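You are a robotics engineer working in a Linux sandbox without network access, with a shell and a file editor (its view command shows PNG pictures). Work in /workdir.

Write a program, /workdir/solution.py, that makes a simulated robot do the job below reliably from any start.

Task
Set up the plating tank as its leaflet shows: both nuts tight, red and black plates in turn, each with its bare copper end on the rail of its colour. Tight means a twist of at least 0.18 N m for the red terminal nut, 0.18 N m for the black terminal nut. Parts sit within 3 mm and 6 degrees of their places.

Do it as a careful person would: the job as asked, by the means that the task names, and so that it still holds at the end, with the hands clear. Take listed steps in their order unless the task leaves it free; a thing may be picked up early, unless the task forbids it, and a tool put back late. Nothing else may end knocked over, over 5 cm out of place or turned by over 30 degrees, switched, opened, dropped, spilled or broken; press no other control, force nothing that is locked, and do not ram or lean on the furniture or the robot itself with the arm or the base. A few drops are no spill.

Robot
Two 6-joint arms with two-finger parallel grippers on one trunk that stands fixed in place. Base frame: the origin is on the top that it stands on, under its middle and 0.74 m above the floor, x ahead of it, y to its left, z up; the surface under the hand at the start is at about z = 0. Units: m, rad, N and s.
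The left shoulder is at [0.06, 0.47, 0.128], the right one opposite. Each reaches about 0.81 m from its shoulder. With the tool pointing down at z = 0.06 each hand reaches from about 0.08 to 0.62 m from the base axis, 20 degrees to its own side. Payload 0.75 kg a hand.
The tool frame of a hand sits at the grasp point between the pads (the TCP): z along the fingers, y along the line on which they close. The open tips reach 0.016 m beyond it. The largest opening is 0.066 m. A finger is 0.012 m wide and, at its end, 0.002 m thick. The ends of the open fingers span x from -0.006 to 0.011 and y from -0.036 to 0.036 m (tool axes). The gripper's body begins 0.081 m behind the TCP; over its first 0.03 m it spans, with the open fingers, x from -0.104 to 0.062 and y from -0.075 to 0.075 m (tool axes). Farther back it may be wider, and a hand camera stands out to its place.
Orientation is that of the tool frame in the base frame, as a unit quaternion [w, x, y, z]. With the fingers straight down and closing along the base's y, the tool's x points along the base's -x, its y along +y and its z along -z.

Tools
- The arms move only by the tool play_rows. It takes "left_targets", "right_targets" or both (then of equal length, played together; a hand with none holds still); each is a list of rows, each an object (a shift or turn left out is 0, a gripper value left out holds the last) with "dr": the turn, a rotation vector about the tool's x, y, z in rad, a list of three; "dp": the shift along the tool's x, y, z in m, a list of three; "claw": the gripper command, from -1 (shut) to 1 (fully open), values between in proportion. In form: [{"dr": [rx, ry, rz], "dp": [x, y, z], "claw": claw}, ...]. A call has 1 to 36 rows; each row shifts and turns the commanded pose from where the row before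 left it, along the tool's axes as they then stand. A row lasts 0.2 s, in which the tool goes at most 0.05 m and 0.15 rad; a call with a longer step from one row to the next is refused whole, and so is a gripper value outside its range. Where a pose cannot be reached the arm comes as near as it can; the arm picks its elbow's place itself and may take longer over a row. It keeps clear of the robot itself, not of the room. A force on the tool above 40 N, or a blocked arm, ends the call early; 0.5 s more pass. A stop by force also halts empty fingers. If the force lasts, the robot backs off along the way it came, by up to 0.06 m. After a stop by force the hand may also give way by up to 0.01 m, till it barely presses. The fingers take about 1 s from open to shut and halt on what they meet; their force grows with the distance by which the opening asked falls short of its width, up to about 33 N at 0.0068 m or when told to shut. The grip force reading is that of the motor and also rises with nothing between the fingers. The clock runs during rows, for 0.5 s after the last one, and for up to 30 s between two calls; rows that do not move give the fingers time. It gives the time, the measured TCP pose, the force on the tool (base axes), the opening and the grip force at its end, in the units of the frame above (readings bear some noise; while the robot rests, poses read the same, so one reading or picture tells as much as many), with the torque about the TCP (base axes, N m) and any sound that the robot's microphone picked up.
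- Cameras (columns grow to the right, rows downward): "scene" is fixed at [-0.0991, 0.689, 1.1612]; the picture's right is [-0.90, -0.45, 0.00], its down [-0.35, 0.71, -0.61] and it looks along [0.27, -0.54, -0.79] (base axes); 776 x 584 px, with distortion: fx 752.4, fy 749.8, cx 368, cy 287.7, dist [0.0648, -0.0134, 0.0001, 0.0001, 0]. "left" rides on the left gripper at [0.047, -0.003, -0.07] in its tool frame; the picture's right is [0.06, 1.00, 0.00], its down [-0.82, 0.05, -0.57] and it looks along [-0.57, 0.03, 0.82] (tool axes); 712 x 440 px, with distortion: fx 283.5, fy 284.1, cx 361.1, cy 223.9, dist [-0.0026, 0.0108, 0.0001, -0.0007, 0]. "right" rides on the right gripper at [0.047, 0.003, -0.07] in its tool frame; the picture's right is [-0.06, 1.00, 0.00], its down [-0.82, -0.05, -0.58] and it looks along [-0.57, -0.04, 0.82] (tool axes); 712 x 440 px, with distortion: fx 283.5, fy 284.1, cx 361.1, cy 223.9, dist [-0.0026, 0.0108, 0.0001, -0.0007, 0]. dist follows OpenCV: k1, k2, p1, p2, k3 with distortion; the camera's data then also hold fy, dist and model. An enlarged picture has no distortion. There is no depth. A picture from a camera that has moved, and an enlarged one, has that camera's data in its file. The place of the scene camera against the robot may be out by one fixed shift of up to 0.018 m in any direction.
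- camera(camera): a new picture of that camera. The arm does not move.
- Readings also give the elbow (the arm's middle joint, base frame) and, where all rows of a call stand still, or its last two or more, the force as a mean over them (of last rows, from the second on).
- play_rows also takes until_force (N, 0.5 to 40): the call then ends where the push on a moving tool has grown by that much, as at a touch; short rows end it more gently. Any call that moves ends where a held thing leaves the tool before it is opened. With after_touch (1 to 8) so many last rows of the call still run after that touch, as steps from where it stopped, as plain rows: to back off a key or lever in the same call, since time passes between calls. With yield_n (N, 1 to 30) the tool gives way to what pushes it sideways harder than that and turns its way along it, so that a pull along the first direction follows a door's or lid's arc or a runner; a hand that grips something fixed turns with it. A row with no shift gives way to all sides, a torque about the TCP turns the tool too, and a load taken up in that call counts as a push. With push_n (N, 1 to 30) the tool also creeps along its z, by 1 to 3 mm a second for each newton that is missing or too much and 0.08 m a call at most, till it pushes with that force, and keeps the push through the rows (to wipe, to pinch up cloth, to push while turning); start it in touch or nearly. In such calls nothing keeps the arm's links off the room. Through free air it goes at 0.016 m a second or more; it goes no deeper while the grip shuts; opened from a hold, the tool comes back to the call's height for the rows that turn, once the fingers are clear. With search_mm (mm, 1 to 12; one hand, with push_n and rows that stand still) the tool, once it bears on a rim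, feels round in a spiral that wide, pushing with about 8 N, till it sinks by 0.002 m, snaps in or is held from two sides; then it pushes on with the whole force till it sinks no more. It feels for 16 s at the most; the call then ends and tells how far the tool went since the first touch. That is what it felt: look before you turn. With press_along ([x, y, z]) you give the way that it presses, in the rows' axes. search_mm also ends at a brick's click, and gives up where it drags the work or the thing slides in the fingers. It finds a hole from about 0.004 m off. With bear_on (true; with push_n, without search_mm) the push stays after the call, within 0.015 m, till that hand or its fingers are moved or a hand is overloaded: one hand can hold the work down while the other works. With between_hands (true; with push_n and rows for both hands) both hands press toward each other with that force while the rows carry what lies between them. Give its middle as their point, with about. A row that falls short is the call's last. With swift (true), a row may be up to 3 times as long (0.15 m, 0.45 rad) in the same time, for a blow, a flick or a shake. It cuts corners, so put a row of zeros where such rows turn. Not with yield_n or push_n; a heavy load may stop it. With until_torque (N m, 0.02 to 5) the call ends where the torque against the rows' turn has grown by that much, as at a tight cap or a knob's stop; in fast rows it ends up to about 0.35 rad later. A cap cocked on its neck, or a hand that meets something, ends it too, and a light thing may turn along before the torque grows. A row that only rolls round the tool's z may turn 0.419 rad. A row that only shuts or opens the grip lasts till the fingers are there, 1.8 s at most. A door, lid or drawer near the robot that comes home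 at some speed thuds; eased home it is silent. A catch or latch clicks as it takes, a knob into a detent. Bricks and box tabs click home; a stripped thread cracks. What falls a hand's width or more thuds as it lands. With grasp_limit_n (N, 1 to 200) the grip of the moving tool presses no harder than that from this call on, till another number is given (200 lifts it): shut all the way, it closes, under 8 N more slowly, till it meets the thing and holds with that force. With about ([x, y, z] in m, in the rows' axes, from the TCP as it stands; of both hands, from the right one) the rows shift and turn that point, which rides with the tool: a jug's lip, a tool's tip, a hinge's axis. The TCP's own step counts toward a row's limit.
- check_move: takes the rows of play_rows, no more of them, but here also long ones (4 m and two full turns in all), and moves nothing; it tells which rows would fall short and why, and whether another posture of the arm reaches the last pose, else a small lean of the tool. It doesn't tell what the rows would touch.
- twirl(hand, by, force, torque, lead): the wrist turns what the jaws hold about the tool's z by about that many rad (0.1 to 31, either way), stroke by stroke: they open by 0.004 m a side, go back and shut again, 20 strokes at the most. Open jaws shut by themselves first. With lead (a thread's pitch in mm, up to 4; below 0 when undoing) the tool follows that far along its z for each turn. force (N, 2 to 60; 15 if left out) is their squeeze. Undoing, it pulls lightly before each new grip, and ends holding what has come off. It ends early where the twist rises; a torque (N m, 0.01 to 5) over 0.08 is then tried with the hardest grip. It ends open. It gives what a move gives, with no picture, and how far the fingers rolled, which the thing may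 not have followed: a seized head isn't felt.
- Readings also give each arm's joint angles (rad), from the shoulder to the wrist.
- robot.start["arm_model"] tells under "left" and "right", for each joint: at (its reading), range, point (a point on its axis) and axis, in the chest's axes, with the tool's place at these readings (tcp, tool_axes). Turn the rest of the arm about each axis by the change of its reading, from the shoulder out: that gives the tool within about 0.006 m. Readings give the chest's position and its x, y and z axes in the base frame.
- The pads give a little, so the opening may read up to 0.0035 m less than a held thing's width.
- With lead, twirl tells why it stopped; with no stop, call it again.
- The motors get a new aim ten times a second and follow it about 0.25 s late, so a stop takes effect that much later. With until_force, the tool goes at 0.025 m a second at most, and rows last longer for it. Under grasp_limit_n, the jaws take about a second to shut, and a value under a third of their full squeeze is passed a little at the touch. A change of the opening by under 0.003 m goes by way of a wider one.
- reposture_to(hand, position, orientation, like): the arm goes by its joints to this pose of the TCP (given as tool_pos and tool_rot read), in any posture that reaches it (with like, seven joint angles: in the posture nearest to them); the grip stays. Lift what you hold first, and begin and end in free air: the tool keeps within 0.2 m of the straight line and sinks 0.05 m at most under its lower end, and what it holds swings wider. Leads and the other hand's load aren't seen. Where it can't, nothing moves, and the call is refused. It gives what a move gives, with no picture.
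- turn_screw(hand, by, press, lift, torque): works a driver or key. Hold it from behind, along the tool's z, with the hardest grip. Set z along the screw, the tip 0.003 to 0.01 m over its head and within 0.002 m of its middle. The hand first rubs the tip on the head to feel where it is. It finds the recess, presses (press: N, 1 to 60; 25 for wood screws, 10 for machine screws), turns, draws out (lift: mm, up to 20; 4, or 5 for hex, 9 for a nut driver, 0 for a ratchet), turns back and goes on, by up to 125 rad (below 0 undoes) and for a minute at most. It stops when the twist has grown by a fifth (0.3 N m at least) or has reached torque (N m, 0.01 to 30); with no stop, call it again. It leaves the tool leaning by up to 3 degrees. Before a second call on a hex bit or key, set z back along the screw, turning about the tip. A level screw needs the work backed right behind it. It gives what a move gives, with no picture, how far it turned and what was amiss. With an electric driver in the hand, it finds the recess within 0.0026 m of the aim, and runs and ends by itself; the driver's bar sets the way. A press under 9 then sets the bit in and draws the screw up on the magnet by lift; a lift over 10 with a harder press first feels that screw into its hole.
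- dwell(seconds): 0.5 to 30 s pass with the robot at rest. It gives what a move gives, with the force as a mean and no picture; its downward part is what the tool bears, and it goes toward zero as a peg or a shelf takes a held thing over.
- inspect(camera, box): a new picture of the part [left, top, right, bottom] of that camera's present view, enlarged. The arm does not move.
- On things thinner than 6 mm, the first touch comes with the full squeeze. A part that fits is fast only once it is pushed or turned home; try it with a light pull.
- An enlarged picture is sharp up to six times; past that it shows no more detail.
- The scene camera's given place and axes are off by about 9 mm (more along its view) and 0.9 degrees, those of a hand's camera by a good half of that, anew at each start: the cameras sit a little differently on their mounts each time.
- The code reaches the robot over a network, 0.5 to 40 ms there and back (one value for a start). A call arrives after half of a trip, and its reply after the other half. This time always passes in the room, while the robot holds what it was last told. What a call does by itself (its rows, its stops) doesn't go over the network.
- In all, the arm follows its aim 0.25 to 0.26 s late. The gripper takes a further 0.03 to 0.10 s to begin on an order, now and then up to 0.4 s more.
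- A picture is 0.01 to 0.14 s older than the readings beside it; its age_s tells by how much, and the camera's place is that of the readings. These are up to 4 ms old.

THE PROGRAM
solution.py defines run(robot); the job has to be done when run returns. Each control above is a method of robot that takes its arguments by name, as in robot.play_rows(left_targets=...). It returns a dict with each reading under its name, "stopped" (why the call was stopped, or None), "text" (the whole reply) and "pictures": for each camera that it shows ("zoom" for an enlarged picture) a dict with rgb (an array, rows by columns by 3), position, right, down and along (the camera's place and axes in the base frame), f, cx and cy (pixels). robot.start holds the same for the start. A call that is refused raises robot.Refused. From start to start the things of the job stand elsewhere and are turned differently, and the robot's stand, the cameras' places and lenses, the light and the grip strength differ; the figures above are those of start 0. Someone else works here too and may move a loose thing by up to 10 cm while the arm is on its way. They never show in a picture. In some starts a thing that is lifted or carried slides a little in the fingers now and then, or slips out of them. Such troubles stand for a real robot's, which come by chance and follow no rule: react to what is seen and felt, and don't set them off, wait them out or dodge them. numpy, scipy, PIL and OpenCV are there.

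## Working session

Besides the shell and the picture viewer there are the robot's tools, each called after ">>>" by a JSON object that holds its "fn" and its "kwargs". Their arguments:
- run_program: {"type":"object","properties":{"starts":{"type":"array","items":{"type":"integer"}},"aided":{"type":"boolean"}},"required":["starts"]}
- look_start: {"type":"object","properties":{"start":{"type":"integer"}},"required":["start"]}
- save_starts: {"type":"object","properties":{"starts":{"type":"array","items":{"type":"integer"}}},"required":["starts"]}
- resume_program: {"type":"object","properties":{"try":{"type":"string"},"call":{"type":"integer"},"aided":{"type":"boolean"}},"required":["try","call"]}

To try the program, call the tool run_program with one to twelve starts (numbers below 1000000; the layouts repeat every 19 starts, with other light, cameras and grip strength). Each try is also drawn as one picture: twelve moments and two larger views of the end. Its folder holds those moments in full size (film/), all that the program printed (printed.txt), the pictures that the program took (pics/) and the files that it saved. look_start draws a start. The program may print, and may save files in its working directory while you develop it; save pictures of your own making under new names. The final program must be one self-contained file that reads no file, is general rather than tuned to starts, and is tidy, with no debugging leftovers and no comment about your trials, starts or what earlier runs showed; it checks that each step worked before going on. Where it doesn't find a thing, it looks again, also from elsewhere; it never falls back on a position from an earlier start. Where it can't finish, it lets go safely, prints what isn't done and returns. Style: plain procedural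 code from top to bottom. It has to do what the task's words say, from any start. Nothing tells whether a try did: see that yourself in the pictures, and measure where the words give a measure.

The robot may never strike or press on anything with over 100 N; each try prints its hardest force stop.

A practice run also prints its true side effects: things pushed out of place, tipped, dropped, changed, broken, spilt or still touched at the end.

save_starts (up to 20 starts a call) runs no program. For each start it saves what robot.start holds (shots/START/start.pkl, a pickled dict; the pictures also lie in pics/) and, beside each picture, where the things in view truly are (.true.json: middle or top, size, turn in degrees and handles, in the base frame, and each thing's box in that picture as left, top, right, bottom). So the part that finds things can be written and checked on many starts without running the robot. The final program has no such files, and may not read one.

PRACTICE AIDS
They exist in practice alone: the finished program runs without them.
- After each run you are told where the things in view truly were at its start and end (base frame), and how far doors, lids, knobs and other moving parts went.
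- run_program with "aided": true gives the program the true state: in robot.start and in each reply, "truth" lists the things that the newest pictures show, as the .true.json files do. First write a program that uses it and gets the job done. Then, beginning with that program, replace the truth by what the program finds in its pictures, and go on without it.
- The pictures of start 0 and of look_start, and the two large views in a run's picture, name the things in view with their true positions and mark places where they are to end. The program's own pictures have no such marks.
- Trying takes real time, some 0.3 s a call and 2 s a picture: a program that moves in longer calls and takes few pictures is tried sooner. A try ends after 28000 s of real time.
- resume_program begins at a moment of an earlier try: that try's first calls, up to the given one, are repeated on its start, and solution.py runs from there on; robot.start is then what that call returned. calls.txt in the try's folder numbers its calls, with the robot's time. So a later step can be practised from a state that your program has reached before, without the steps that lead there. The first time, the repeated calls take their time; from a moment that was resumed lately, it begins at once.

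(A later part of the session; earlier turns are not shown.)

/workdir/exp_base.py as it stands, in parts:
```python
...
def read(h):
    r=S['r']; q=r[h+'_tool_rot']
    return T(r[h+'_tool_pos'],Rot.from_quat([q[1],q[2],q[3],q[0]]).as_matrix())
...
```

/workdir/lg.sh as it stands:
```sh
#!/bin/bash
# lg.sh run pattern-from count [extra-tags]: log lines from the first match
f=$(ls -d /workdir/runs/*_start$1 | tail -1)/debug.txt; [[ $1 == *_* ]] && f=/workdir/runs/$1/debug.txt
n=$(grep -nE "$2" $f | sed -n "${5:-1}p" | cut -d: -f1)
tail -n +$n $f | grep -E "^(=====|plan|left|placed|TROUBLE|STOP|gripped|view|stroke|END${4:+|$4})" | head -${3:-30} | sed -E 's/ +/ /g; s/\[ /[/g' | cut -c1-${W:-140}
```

```bash
cd /workdir; cp -r src src_ctx7; cat t30.py t29.py sv.py t23.py; for s in 128 131 135 138; do echo "#### $s"; cat runs/024_start$s/printed.txt | cut -c1-150; done
```

```text
# replay the first survey of runs and compare with the run's own last estimates before each pick
from t29 import *
import off
def replay(run,n0=1):
    D=[pickle.load(open(f'{run}/st/v{n}.pkl','rb')) for n in range(n0,n0+11)]
    if not hasattr(world,'arms'): fresh()
    RESTORE(D[0]['S']); it=iter(D)
    def nxt(arm,*a,**k):
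        d=next(it); assert d['arm']==arm.name; arm.q=d['q']; return mkview(arm,d['q'],d['opening'],cv2.imdecode(d['png'],1),d['f'],d['c'])
    off.view_from=off.view_of=nxt; off.grip=lambda *a: None
    survey()
if __name__=='__main__':
  for run in sys.argv[1:]:
    loadc(run,first(run)); old={t.name:t.pose for t in world.things}; t0=time.time()
    replay(run); o=[]
    for t in world.things:
        c=[p for n,p in old.items() if p is not None and n.rstrip('1234')==t.name.rstrip('1234')]
        if t.pose is None: o.append(t.name+' MISSING'+('' if old[t.name] is not None else '(before too)'))
        elif not c: o.append(t.name+' new')
        else:
            mid=t.shape.corners.mean(0); p=min(c,key=lambda p:norm(apply(p,mid)-apply(t.pose,mid))); d=norm(apply(p,mid)-apply(t.pose,mid))/MM; a=np.arccos(np.clip(p[:3,2]@t.pose[:3,2],-1,1))/DEG
            if d>3 or a>8: o.append(f'{t.name} {d:.0f}mm {a:.0f}deg')
    print(run[-3:],o,'%.0fs'%(time.time()-t0),flush=True)
# planner on the first checkpoint of each run of a batch
from sv import *
GROUPS=[['sparger'],['red rail','black rail'],['red nut','black nut'],[f'red plate {k}' for k in (1,2,3,4)],[f'black plate {k}' for k in (1,2,3)],['heater','probe','thermometer']]
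def sm(m): return '%s%d%s'%(m.arm.name[0].upper(),m.grasp.lean,'w'*(m.grasp.width>.03))
def show(t):
    try:
        m=plan(t); return t.name+':'+sm(m)+('' if m.spot is None else '>(%.2f,%.2f,%d)>%s'%(*m.spot[:2,3],tilt_of(m.spot)/DEG,sm(m.onward)))+' drop%d'%(m.drop*1000)*(m.drop>0)+'/%.0f'%m.cost, m
    except Trouble: return t.name+':NONE',None
def first(run): return min(int(f.split('/c')[-1][:-4]) for f in glob.glob(run+'/st/c*.pkl'))
if __name__=='__main__':
  for run in sys.argv[1:]:
    loadc(run,first(run)); o=[]; t0=time.time(); world.slots=[t.pose for t in world.things if t.kind=='plate' and t.pose is not None]
    for g in GROUPS:
      ts=[named(n) for n in g]
      if ts[0].kind=='plate': share_places(ts)
      for t in ts:
        if t.pose is None: o.append(t.name+'?')
        else:
            s,m=show(t)
            if m is None or m.spot is not None or m.cost>8 or t.kind=='probe': o.append(s)
        t.pose=t.place; t.seated=True
    print(run[-3:],' | '.join(o),'%.0fs'%(time.time()-t0),flush=True)
# python sv.py run n1 n2 ... : overlays (green = estimate after this view, magenta = before)
from off import *
import off
_dbg=DEBUG; exec(open('/workdir/z_dev.py').read().split('_take_view=')[0],vars(off)); off.DEBUG=_dbg
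from off import STATE,RESTORE
_start=None
def rundir(r): return r if '/' in r else sorted(glob.glob(f'/workdir/runs/*_start{r}'))[-1]
def fresh():
    global _start
    _start=_start or pickle.load(open('/workdir/shots/0/start.pkl','rb')); set_up(Record(start=_start))
def loadv(r,n,after=False):
    d=rundir(r); D=pickle.load(open(f'{d}/st/v{n}.pkl','rb'))
    if not hasattr(world,'arms'): fresh()
    RESTORE(D['S']); arm=world.arms[D['arm']=='right']
    return mkview(arm,D['q'],D['opening'],cv2.imdecode(D['png'],1),D['f'],D['c'])
def loadc(r,n):
    if not hasattr(world,'arms'): fresh()
    RESTORE(pickle.load(open(f'{rundir(r)}/st/c{n}.pkl','rb')))
def named(n): return [t for t in world.things if t.name==n][0]
if __name__=='__main__':
    ims=[]; r=None; z=1; cols=2
    for a in sys.argv[1:]:
        if a.startswith('s'): r=a[1:]; continue
        if a.startswith('runs'): r=a; continue
        if a.startswith('z'): z=float(a[1:]); continue
        if a.startswith('c'): cols=int(a[1:]); continue
        v=loadv(r,int(a)); im=overlay(v,known_things(),z=z); cv2.putText(im,f'{r[-6:]}:{a}',(5,18),0,.6,(0,255,255),2); ims.append(im)
    h,w=max(i.shape[0] for i in ims),max(i.shape[1] for i in ims)
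    sheet([cv2.copyMakeBorder(i,0,h-i.shape[0],0,w-i.shape[1],0) for i in ims],cols=min(cols,len(ims)))
# python t23.py run:n:name ... : fit at tight prior, show agreeing (green) and failing (red) points, zoomed on the thing
from sv import *
ims=[]
for a in sys.argv[1:]:
    r,n,name=a.split(':'); v=loadv('runs/'+r,int(n)); t=named(name)
    loosen(t,spread(0.5,0.4)); f=measure(v,t,tries=2)
    lo=np.maximum(f.uv.min(0)-15,0).astype(int); hi=np.minimum(f.uv.max(0)+15,v.size).astype(int)
    z=min(700/(hi-lo)[0],460/(hi-lo)[1],5)
    im=cv2.resize(np.ascontiguousarray(v.image[lo[1]:hi[1],lo[0]:hi[0],::-1].astype('u1')),None,fx=z,fy=z,interpolation=cv2.INTER_CUBIC)
    for u,ok in zip((f.uv-lo+.5)*z,f.ok): cv2.circle(im,(int(u[0]*16-8),int(u[1]*16-8)),16,(0,255,0) if ok else (255,0,255),-1,cv2.LINE_AA,4)
    cv2.putText(im,f'{r[-6:]}:{n} q{f.quality:.2f}',(5,18),0,.6,(0,255,255),2); ims.append(cv2.copyMakeBorder(im,0,max(0,461-im.shape[0]),0,max(0,701-im.shape[1]),0)[:461,:701])
sheet(ims,cols=2)
#### 128
Trouble: the red nut is not where it was.
Trouble: the red nut has slid in the fingers.
Trouble: no arm can bring the black nut to its place.
Trouble: no arm can bring the black nut to its place.
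Trouble: no arm can bring the black nut to its place.
Trouble: no arm can bring the black nut to its place.
Trouble: no arm can bring the black nut to its place.
Trouble: no arm can bring the black nut to its place.
Trouble: no arm can bring the black nut to its place.
Not done: red plate 1, red plate 2, red plate 3, red plate 4, black plate 1, black plate 2, black plate 3, heater, probe, thermometer, black nut.
#### 131
Trouble: the red rail is 5.7 mm and 4 degrees off its place.
Trouble: the red rail has slid in the fingers.
Trouble: the red rail has slid in the fingers.
Trouble: the red rail has slid in the fingers.
Trouble: the red rail has slid in the fingers.
Trouble: the red rail is not where it was.
Trouble: the red rail has slid in the fingers.
Not done: red plate 1, red plate 2, red plate 3, red plate 4, black plate 1, black plate 2, black plate 3, red rail, heater, probe, thermometer, red n
#### 135
Trouble: there is no room to turn the red nut.
Trouble: the black nut is not where it was.
Trouble: there is no room to turn the red nut.
Trouble: there is no room to turn the red nut.
Trouble: there is no room to turn the red nut.
Trouble: there is no room to turn the red nut.
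Trouble: there is no room to turn the red nut.
Trouble: there is no room to turn the red nut.
Not done: red plate 1, red plate 2, red plate 3, red plate 4, black plate 1, black plate 2, black plate 3, heater, probe, thermometer, red nut.
#### 138
Trouble: the red nut is 5.0 mm and 3 degrees off its place.
Trouble: the red nut is 5.1 mm and 4 degrees off its place.
Trouble: the red nut is 4.7 mm and 2 degrees off its place.
Trouble: the black nut is off its stud.
The black nut is not to be seen.
The black nut is not to be seen.
The black nut is not to be seen.
Not done: red plate 1, red plate 2, red plate 3, red plate 4, black plate 1, black plate 2, black plate 3, heater, probe, thermometer, black nut.
```

```bash
cd /workdir; W=150 ./lg.sh 131 '===== red rail' 60 'slid|sight red rail|line_up|lower'
```

```text
===== red rail call 151 t 286.6 cpu 43.75
plan red rail left 8 180 3.6 [120. 150. 0.]
view 28 left call 156 [345.2 378.5 165.6]
sight red rail 0 0.81 0.46 0.48 1.06 [-0.7 -1. -0.3 1.6 4.5 -1. ] [2. 1. 1. 16. 8. 7.]
view 29 left call 159 [347.6 377. 66.8]
sight red rail 0 0.87 0.41 0.43 0.21 [-0.1 0.1 -0.1 1.3 1.9 0.8] [1. 1. 1. 13. 7. 5.]
view 30 left call 161 [345.6 376.5 36.3]
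sight red rail 0 0.85 0.39 0.41 0.16 [-0.1 0.1 -0. 0.8 0.6 -0.6] [0. 0. 1. 11. 5. 4.]
lower 11.83 [-0.4 1.6 -1.7]
lower 7.89 [-0.6 -0.8 0.3]
lower 3.94 [-0.6 -0.1 0.7]
lower 0.0 [-1.4 0.2 -0.6]
gripped red rail 13.9 13.6 [0.7 0. 0.4 0.2 2.6 -1. ] 30.6
view 31 left call 170 [345.2 376.1 168.6]
sight red rail 0 0.79 0.31 0.33 0.07 [-0.1 0. 0.3 1.7 2.4 0.1] [2. 1. 2. 11. 37. 11.]
sight red rail 1 0.79 0.31 0.33 0.03 [-0.1 0.1 0.3 4. 2.5 0.1] [3. 1. 3. 30. 78. 30.]
sight red rail 2 0.79 0.31 0.33 0.01 [-0.1 0.1 0.3 4.4 2.5 0.1] [6. 2. 6. 64. 213. 64.]
slid [-0.6 0. -0.6 -1.6 -0.3 -0.3]
view 32 left call 172 [129. 135.6 169.1]
sight red rail 0 0.8 0.31 0.33 0.09 [-0.1 0. 0.1 1.2 0.7 -0. ] [1. 0. 1. 9. 12. 4.]
slid [-0.5 0. -0.7 -2.7 0.4 -0.4]
view 33 left call 174 [127.8 137.8 46.2]
sight red rail 0 0.82 0.32 0.34 0.01 [-0. 0. 0. 0.2 0.7 0.1] [1. 0. 1. 8. 11. 3.]
slid [-0.5 0. -0.7 -2.9 1.1 -0.5]
view 34 left call 180 [127.6 136.8 29. ]
sight red rail 0 0.82 0.32 0.34 0.03 [-0. -0. 0.1 -0.1 0.2 0.1] [1. 0. 1. 7. 11. 3.]
slid [-0.5 0. -0.8 -2.8 1.3 -0.6]
line_up red rail 10.0 0.21
lower 14.4 [-0.3 -0.4 -1.9]
lower 10.8 [0. 0.6 -0.3]
lower 7.2 [0.1 -0. 2.2]
lower 3.6 [0.1 -0. 5.7]
lower 0.0 [-0. -0.2 8.6]
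left red rail 0.6 [0.4 -0.1 0.2 -2.4 -5. -4. ]
view 35 left call 189 [127.3 134.2 64.7]
sight red rail 0 0.87 0.41 0.43 0.13 [0.4 -0.1 1. 1.4 7.4 0.8] [3. 3. 3. 70. 70. 70.]
===== black rail call 190 t 343.6 cpu 47.59
plan black rail left 24 180 3.98 direct
view 36 left call 193 [374.6 325.6 166.8]
view 37 left call 195 [371.5 324.9 64.9]
view 38 left call 197 [371.7 325. 35.8]
lower 11.87 [-0.6 0.3 -0.2]
lower 7.92 [0.8 -0.2 -1. ]
lower 3.96 [0.5 -0.2 -0.1]
lower 0.0 [0.4 -0.3 -0.1]
gripped black rail 13.6 13.6 [-0.5 -0.3 -0. -0.4 -1. -2.6] 30.9
view 39 left call 206 [372.8 324.6 170.9]
slid [0.6 0.1 -0.2 -3.1 2.2 2.2]
view 40 left call 209 [305.3 -57.4 168.2]
slid [0.4 0.1 0. -3.5 -1.9 2.9]
view 41 left call 216 [310.4 -57.5 131.1]
slid [0.5 0.1 0.1 -3. -1.6 3.2]
line_up black rail 18.5 0.99
view 42 left call 219 [310.5 -58.1 132.9]
slid [0.5 0.1 0.1 -2.3 -1.7 3.4]
line_up black rail 18.5 0.65
lower 17.5 [-0.3 -0.9 0.3]
lower 14.0 [-0.2 1.1 0.3]
lower 10.5 [0.3 0. -0.5]
lower 7.0 [-0.1 -0.3 2.1]
```

```bash
cd /workdir; W=150 ./lg.sh 131 '===== red rail' 75 'slid|sight red rail|line_up|lower' 2
```

```text
===== red rail call 232 t 393.3 cpu 49.76
plan red rail right 16 180 3.3 direct
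view 44 right call 237 [124.1 140.4 151.3]
sight red rail 0 0.93 0.61 0.64 0.42 [0.2 -1. -0. -2.9 -2.8 0.9] [2. 2. 2. 18. 12. 9.]
view 45 right call 239 [129.8 134.1 65.1]
sight red rail 0 0.0 0.0 0.0 0.0 [0. 0. 0. 0. 0. -0.] [1. 1. 1. 13. 6. 5.]
sight red rail 1 0.01 0.0 0.0 0.09 [0. 0.6 0. 0.2 0. -2.2] [2. 2. 1. 14. 8. 18.]
sight red rail 2 0.6 0.27 0.27 7.37 [4. 13.1 0.2 1.1 -2.6 -1.7] [5. 5. 1. 19. 15. 53.]
view 46 right call 243 [143. 138.1 36.7]
sight red rail 0 0.0 0.0 0.0 0.0 [-0. -0. -0. -0. 0.1 -0. ] [1. 1. 1. 14. 12. 7.]
sight red rail 1 0.57 0.25 0.25 23.72 [-9.5 3.8 0.1 -2.9 -2. 4.1] [2. 2. 1. 15. 13. 19.]
sight red rail 2 0.56 0.25 0.25 4.18 [-9.5 3.8 0.1 -4. -1.4 4.2] [5. 5. 1. 19. 18. 53.]
lower 13.1 [0.1 -0.2 -0.7]
lower 9.83 [0.2 1.4 1.4]
lower 6.55 [-0.1 -1.9 -1. ]
lower 3.28 [-0. -1.3 -2.1]
lower 0.0 [-0.5 0.2 2. ]
lower 0 [-0.4 1.2 1.1]
lower 0 [0.1 -1. -3.1]
gripped red rail 13.6 13.6 [-0.8 0.5 2.4 -3.8 -0.4 -2.2] 31.2
view 47 right call 257 [140.9 146.5 87.3]
sight red rail 0 0.46 0.19 0.19 0.69 [-1.2 0.2 0.3 3.1 6.5 -1. ] [2. 1. 2. 11. 37. 11.]
sight red rail 1 0.45 0.19 0.19 0.35 [-1.2 0.2 0. 10.7 5.9 -1.3] [3. 1. 3. 30. 78. 30.]
sight red rail 2 0.45 0.19 0.19 0.13 [-1.2 0.2 -0.2 18.2 1.1 -1.3] [6. 2. 6. 64. 213. 64.]
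slid [1.9 0.1 -2.3 -3.2 7. 0.1]
view 48 right call 259 [344. -161.3 168.4]
sight red rail 0 0.5 0.2 0.21 0.19 [-0.1 -0. -0.1 -0.4 8.4 -1.2] [1. 0. 1. 9. 22. 4.]
sight red rail 1 0.5 0.2 0.21 0.03 [-0.1 -0. -0.1 -0.9 11. -1.6] [2. 1. 2. 30. 73. 28.]
sight red rail 2 0.5 0.2 0.21 0.0 [-0.1 -0. -0.1 -1. 10.3 -1.6] [6. 2. 6. 64. 211. 63.]
slid [1.9 0.1 -2.2 -3.1 15.2 1.1]
view 49 right call 266 [344.1 -159.4 131.4]
sight red rail 0 0.56 0.23 0.23 0.03 [-0. 0. -0. 1. 0.4 -0.4] [1. 0. 1. 8. 13. 3.]
sight red rail 1 0.55 0.22 0.23 0.05 [0. 0.1 -0.1 6. -6.2 -0.2] [2. 1. 2. 29. 71. 28.]
sight red rail 2 0.56 0.23 0.24 0.01 [0.1 0.1 -0. 6.8 -10.9 0.2] [6. 2. 6. 64. 211. 63.]
slid [1.9 0. -2.1 -4.2 15.4 1. ]
line_up red rail 18.5 0.9
view 50 right call 272 [343. -159.6 129.8]
sight red rail 0 0.55 0.22 0.23 0.05 [-0. 0. -0. 0.5 1.9 -0.4] [1. 0. 1. 8. 12. 3.]
sight red rail 1 0.57 0.23 0.24 0.07 [-0. -0.1 -0.1 -6.8 4.6 -0.9] [2. 1. 2. 29. 70. 28.]
sight red rail 2 0.56 0.23 0.24 0.01 [-0.1 0. -0.1 4.1 9. -1.6] [6. 2. 6. 64. 211. 63.]
slid [1.8 0. -2.1 -4.8 17.4 1.1]
line_up red rail 18.5 0.66
lower 17.5 [0.5 0.3 0.8]
lower 14.0 [-0.4 -0.4 1. ]
lower 10.5 [-0.2 -0.2 0.7]
lower 7.0 [-0.4 -0.2 0.3]
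lower 3.5 [-0.3 -0.2 3.7]
lower 0.0 [-0.3 -0.2 7.2]
left red rail 4.68 [-0.4 -0.4 4.7 3.6 -2.4 1.8]
view 51 right call 282 [342.4 -160.5 170.1]
sight red rail 0 0.51 0.22 0.22 0.78 [-0. -0.2 0.4 -13.2 16.2 -4.3] [1. 1. 1. 27. 27. 27.]
sight red rail 1 0.55 0.23 0.23 1.33 [-0.1 -0.2 0.5 -15.3 32. -4.3] [2. 2. 2. 32. 32. 32.]
sight red rail 2 0.64 0.31 0.32 2.63 [-0.3 -0.2 0.9 57.1 74.5 -13.9] [5. 5. 5. 59. 59. 59.]
placed red rail 5.68 4.14 [0.6 0.6 5.6 -111.6 93.7 3126.5]
TROUBLE the red rail is 5.7 mm and 4 degrees off its place
===== red rail call 283 t 459.7 cpu 54.17
plan red rail right 0 180 3.0 direct
view 52 right call 286 [315.9 -159.5 203. ]
sight red rail 0 0.54 0.25 0.26 0.29 [-0. 0.1 0. 1.9 4.5 -3.4] [1. 1. 1. 20. 14. 8.]
sight red rail 1 0.53 0.25 0.26 0.21 [-0. 0. 0. 3.8 5.1 -4.4] [2. 2. 1. 20. 15. 19.]
sight red rail 2 0.54 0.26 0.26 0.18 [-0.1 0. 0.1 5.5 6.6 -4.7] [5. 5. 2. 24. 20. 53.]
view 53 right call 288 [316. -160.3 171.9]
sight red rail 0 0.54 0.25 0.25 0.4 [-0.2 -0.1 -0.2 2.8 1.9 -1.2] [1. 1. 1. 18. 10. 5.]
sight red rail 1 0.56 0.25 0.26 0.17 [-0.2 -0.1 -0.2 2.4 2.3 -1.6] [2. 2. 1. 18. 11. 18.]
sight red rail 2 0.55 0.25 0.25 0.13 [-0.2 -0.1 -0.2 3. 4.4 -2. ] [5. 5. 1. 23. 17. 53.]
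view 54 right call 291 [315.4 -160.3 141.4]
sight red rail 0 0.55 0.22 0.22 1.72 [-0.4 -0. -0.3 -1. -0.8 -1.8] [0. 0. 0. 16. 8. 4.]
sight red rail 1 0.57 0.22 0.23 0.33 [-0.5 -0. -0.4 -0.9 0.3 -2.5] [2. 2. 1. 17. 9. 18.]
sight red rail 2 0.58 0.23 0.23 0.31 [-0.5 -0.1 -0.5 -8. 2.5 -2.6] [5. 5. 1. 21. 16. 52.]
lower 17.69 [-1. -0.1 -1.1]
lower 14.16 [-0.5 -0. 0.6]
lower 10.62 [0. 0.4 0.4]
lower 7.08 [0.5 0.8 -0.3]
lower 3.54 [-1.2 2. 1.6]
lower 0.0 [1.2 -1.5 -0. ]
```

```bash
cd /workdir; export OMP_NUM_THREADS=1 OPENBLAS_NUM_THREADS=1; python sv.py runs/024_start131 44 45 46 47 49 51 c2
```

```text
(no output)
```

View /workdir/v/a.png

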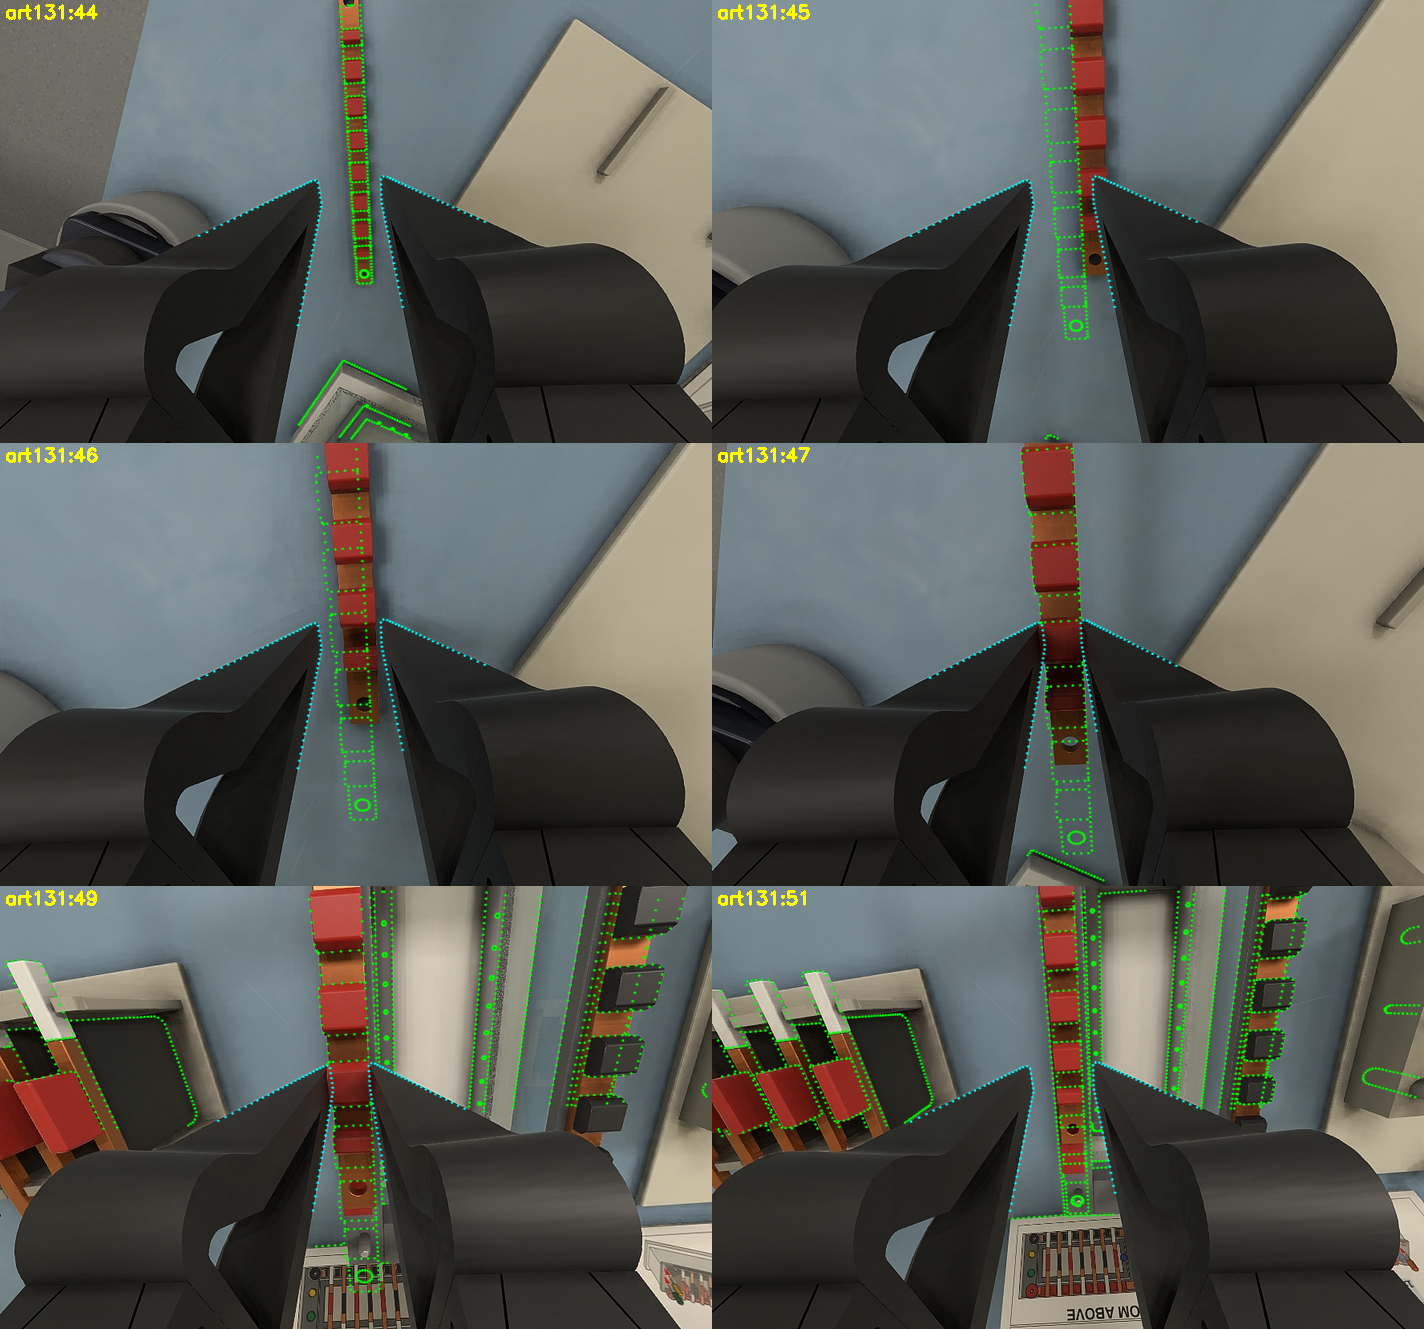

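```bash
cd /workdir; cat > t31.py <<'E'
import re,glob,sys,numpy as np
for f in sorted(glob.glob('runs/02[24]_start*/debug.txt')):
    L=open(f).read().split('\n'); i=0; view=''; prev=''
    while i<len(L):
        if L[i].startswith('view'): view=L[i].split()[1]
        if L[i].startswith('sight'):
            g=[]
            while L[i].startswith('sight'):
                m=re.match(r'sight (.*?) ([012]) ([\d.]+) ([\d.]+) ([\d.]+) ([\d.]+) \[(.*?)\]',L[i])
                if g and m[2]=='0': break
                g.append((m[1],float(m[3]),float(m[4]),float(m[6]),np.array(m[7].split(),float))); i+=1
            b=max(g,key=lambda x:x[1]); held=L[i].startswith('slid')
            if (g[0][1]<0.4 or np.linalg.norm(b[4][:3])>6) and not(g[0][0]=='tank' and b[1]<0.3):
                print(f[5:17],view,g[0][0],'HELD'*held,[x[1] for x in g],'d',np.linalg.norm(b[4][:3]).round(1),'|',L[i][:40] if L[i].startswith('TROU') else '')
            continue
        i+=1
E
python t31.py | tail -80
```

```text
022_start114 137 black plate 3 HELD [0.21, 0.7, 0.71] d 5.0 | 
022_start114 162 heater HELD [0.33, 0.7, 0.83] d 1.5 | 
022_start114 173 heater HELD [0.71, 0.7, 0.84] d 19.2 | 
022_start114 175 heater HELD [0.39, 0.55, 0.55] d 0.6 | 
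022_start114 193 heater HELD [0.74, 0.83, 0.87] d 22.2 | 
022_start114 202 heater HELD [0.55, 0.42, 0.71] d 7.2 | 
022_start114 203 heater HELD [0.28, 0.43, 0.56] d 5.9 | 
022_start114 204 heater HELD [0.29, 0.57, 0.48] d 4.3 | 
022_start114 205 heater HELD [0.52, 0.48, 0.78] d 22.4 | 
022_start114 206 heater HELD [0.23, 0.55, 0.69] d 9.9 | 
022_start114 209 heater HELD [0.5, 0.5, 0.67] d 21.1 | 
022_start114 213 heater  [0.08, 0.74, 0.58] d 8.9 | 
022_start116 41 red nut  [0.0, 0.0, 0.0] d 0.0 | TROUBLE the red nut is not where it was
022_start116 84 black nut HELD [0.38, 0.87] d 1.8 | 
022_start117 13 sparger  [0.45, 0.45, 0.66] d 16.9 | 
022_start117 14 sparger  [0.58, 0.58, 0.89] d 16.0 | 
022_start117 69 red nut  [0.38, 0.41, 0.53] d 3.1 | TROUBLE the red nut is not where it was
022_start117 152 black plate 2 HELD [0.51, 0.85, 0.85] d 9.1 | 
022_start118 108 black plate 2  [0.0] d 0.0 | TROUBLE the black plate 2 is not where i
022_start119 27 black rail  [0.39, 0.42, 0.48] d 0.6 | 
022_start119 114 red plate 4 HELD [0.61, 0.61, 0.65] d 14.2 | 
022_start119 125 tank  [0.39, 0.4, 0.39] d 0.5 | TROUBLE the tank is not where it was
022_start119 139 tank  [0.38, 0.38, 0.38] d 0.1 | TROUBLE the tank is not where it was
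022_start119 177 tank  [0.38, 0.4, 0.4] d 0.6 | TROUBLE the tank is not where it was
022_start119 191 black plate 2 HELD [0.36, 0.94] d 7.0 | 
022_start120 34 black nut  [0.0] d 0.0 | TROUBLE the black nut is not where it wa
022_start120 101 tank  [0.31, 0.39, 0.26] d 3.0 | TROUBLE the tank is not where it was
022_start123 121 red plate 3 HELD [0.47, 0.75, 0.76] d 6.5 | 
022_start124 153 heater HELD [0.46, 0.68, 0.87] d 13.3 | 
022_start124 159 heater HELD [0.39, 0.87] d 1.4 | 
022_start124 166 heater  [0.0, 0.0, 0.0] d 0.0 | TROUBLE the heater is not where it was
022_start125 50 red nut  [0.0, 0.0, 0.0] d 0.0 | TROUBLE the red nut is not where it was
022_start125 134 black plate 3 HELD [0.29, 0.87] d 7.0 | 
024_start126 12 sparger  [0.64, 0.7, 0.76] d 8.4 | 
024_start127 16 sparger HELD [0.76, 0.95] d 9.1 | 
024_start127 158 heater HELD [0.65, 0.65, 0.77] d 8.8 | 
024_start128 35 red nut  [0.0] d 0.0 | TROUBLE the red nut is not where it was
024_start128 49 red nut HELD [0.33, 0.41, 0.95] d 9.4 | 
024_start129 41 red nut HELD [0.0, 0.48, 0.56] d 2.5 | 
024_start129 42 red nut  [0.1, 0.15, 0.21] d 0.6 | TROUBLE the red nut does not show in the
024_start131 45 red rail  [0.0, 0.01, 0.6] d 13.7 | 
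024_start131 46 red rail  [0.0, 0.57, 0.56] d 10.2 | 
024_start131 60 red rail HELD [0.36, 0.48, 0.53] d 3.6 | 
024_start131 66 red rail HELD [0.36, 0.47, 0.58] d 1.5 | 
024_start131 71 red rail HELD [0.38, 0.49, 0.5] d 1.2 | 
024_start131 73 red rail HELD [0.43, 0.53, 0.71] d 8.2 | 
024_start131 75 red rail HELD [0.33, 0.5, 0.49] d 1.0 | 
024_start131 77 red rail HELD [0.51, 0.51, 0.59] d 6.2 | 
024_start131 78 red rail HELD [0.4, 0.55, 0.54] d 6.5 | 
024_start131 81 red rail  [0.23, 0.27, 0.42] d 11.9 | TROUBLE the red rail is not where it was
024_start131 92 red rail  [0.53, 0.55, 0.63] d 22.7 | 
024_start131 97 red rail HELD [0.45, 0.44, 0.59] d 7.4 | 
024_start131 98 red rail HELD [0.38, 0.52, 0.53] d 1.2 | 
024_start131 101 red rail HELD [0.33, 0.5, 0.72] d 8.3 | 
024_start131 102 red rail HELD [0.45, 0.56, 0.57] d 6.6 | 
024_start131 103 red rail HELD [0.3, 0.54, 0.53] d 1.0 | 
024_start132 51 sparger HELD [0.44, 0.97] d 7.1 | 
024_start132 57 sparger  [0.0] d 0.0 | TROUBLE the sparger is not where it was
024_start132 68 sparger  [0.32, 0.43, 0.6] d 7.9 | 
024_start132 81 sparger  [0.53, 0.61, 0.59] d 8.1 | 
024_start133 13 sparger  [0.28, 0.36, 0.44] d 16.1 | TROUBLE the sparger is not where it was
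024_start133 47 red nut  [0.0] d 0.0 | TROUBLE the red nut is not where it was
024_start133 74 red nut  [0.0] d 0.0 | TROUBLE the red nut is not where it was
024_start133 85 red nut  [0.0] d 0.0 | TROUBLE the red nut is not where it was
024_start133 96 red nut  [0.0] d 0.0 | TROUBLE the red nut is not where it was
024_start133 179 black plate 2 HELD [0.27, 0.88] d 5.9 | 
024_start133 194 heater HELD [0.22, 0.43, 0.87] d 16.3 | 
024_start135 46 black nut  [0.0, 0.0, 0.0] d 0.0 | TROUBLE the black nut is not where it wa
024_start138 112 tank  [0.2, 0.26, 0.86] d 3.5 | 
024_start138 112 black nut  [0.05] d 0.0 | TROUBLE the black nut is off its stud
024_start143 13 sparger  [0.35, 0.52, 0.6] d 19.9 | 
024_start143 14 sparger  [0.47, 0.55, 0.72] d 25.8 | 
024_start143 15 sparger  [0.71, 0.71, 0.82] d 20.2 | 
```

```bash
cd /workdir; export OMP_NUM_THREADS=1 OPENBLAS_NUM_THREADS=1; python sv.py runs/024_start143 12 13 14 15 runs/022_start117 12 13 runs/024_start133 12 13 runs/024_start126 12 c3 z0.7
```

```text
(no output)
```

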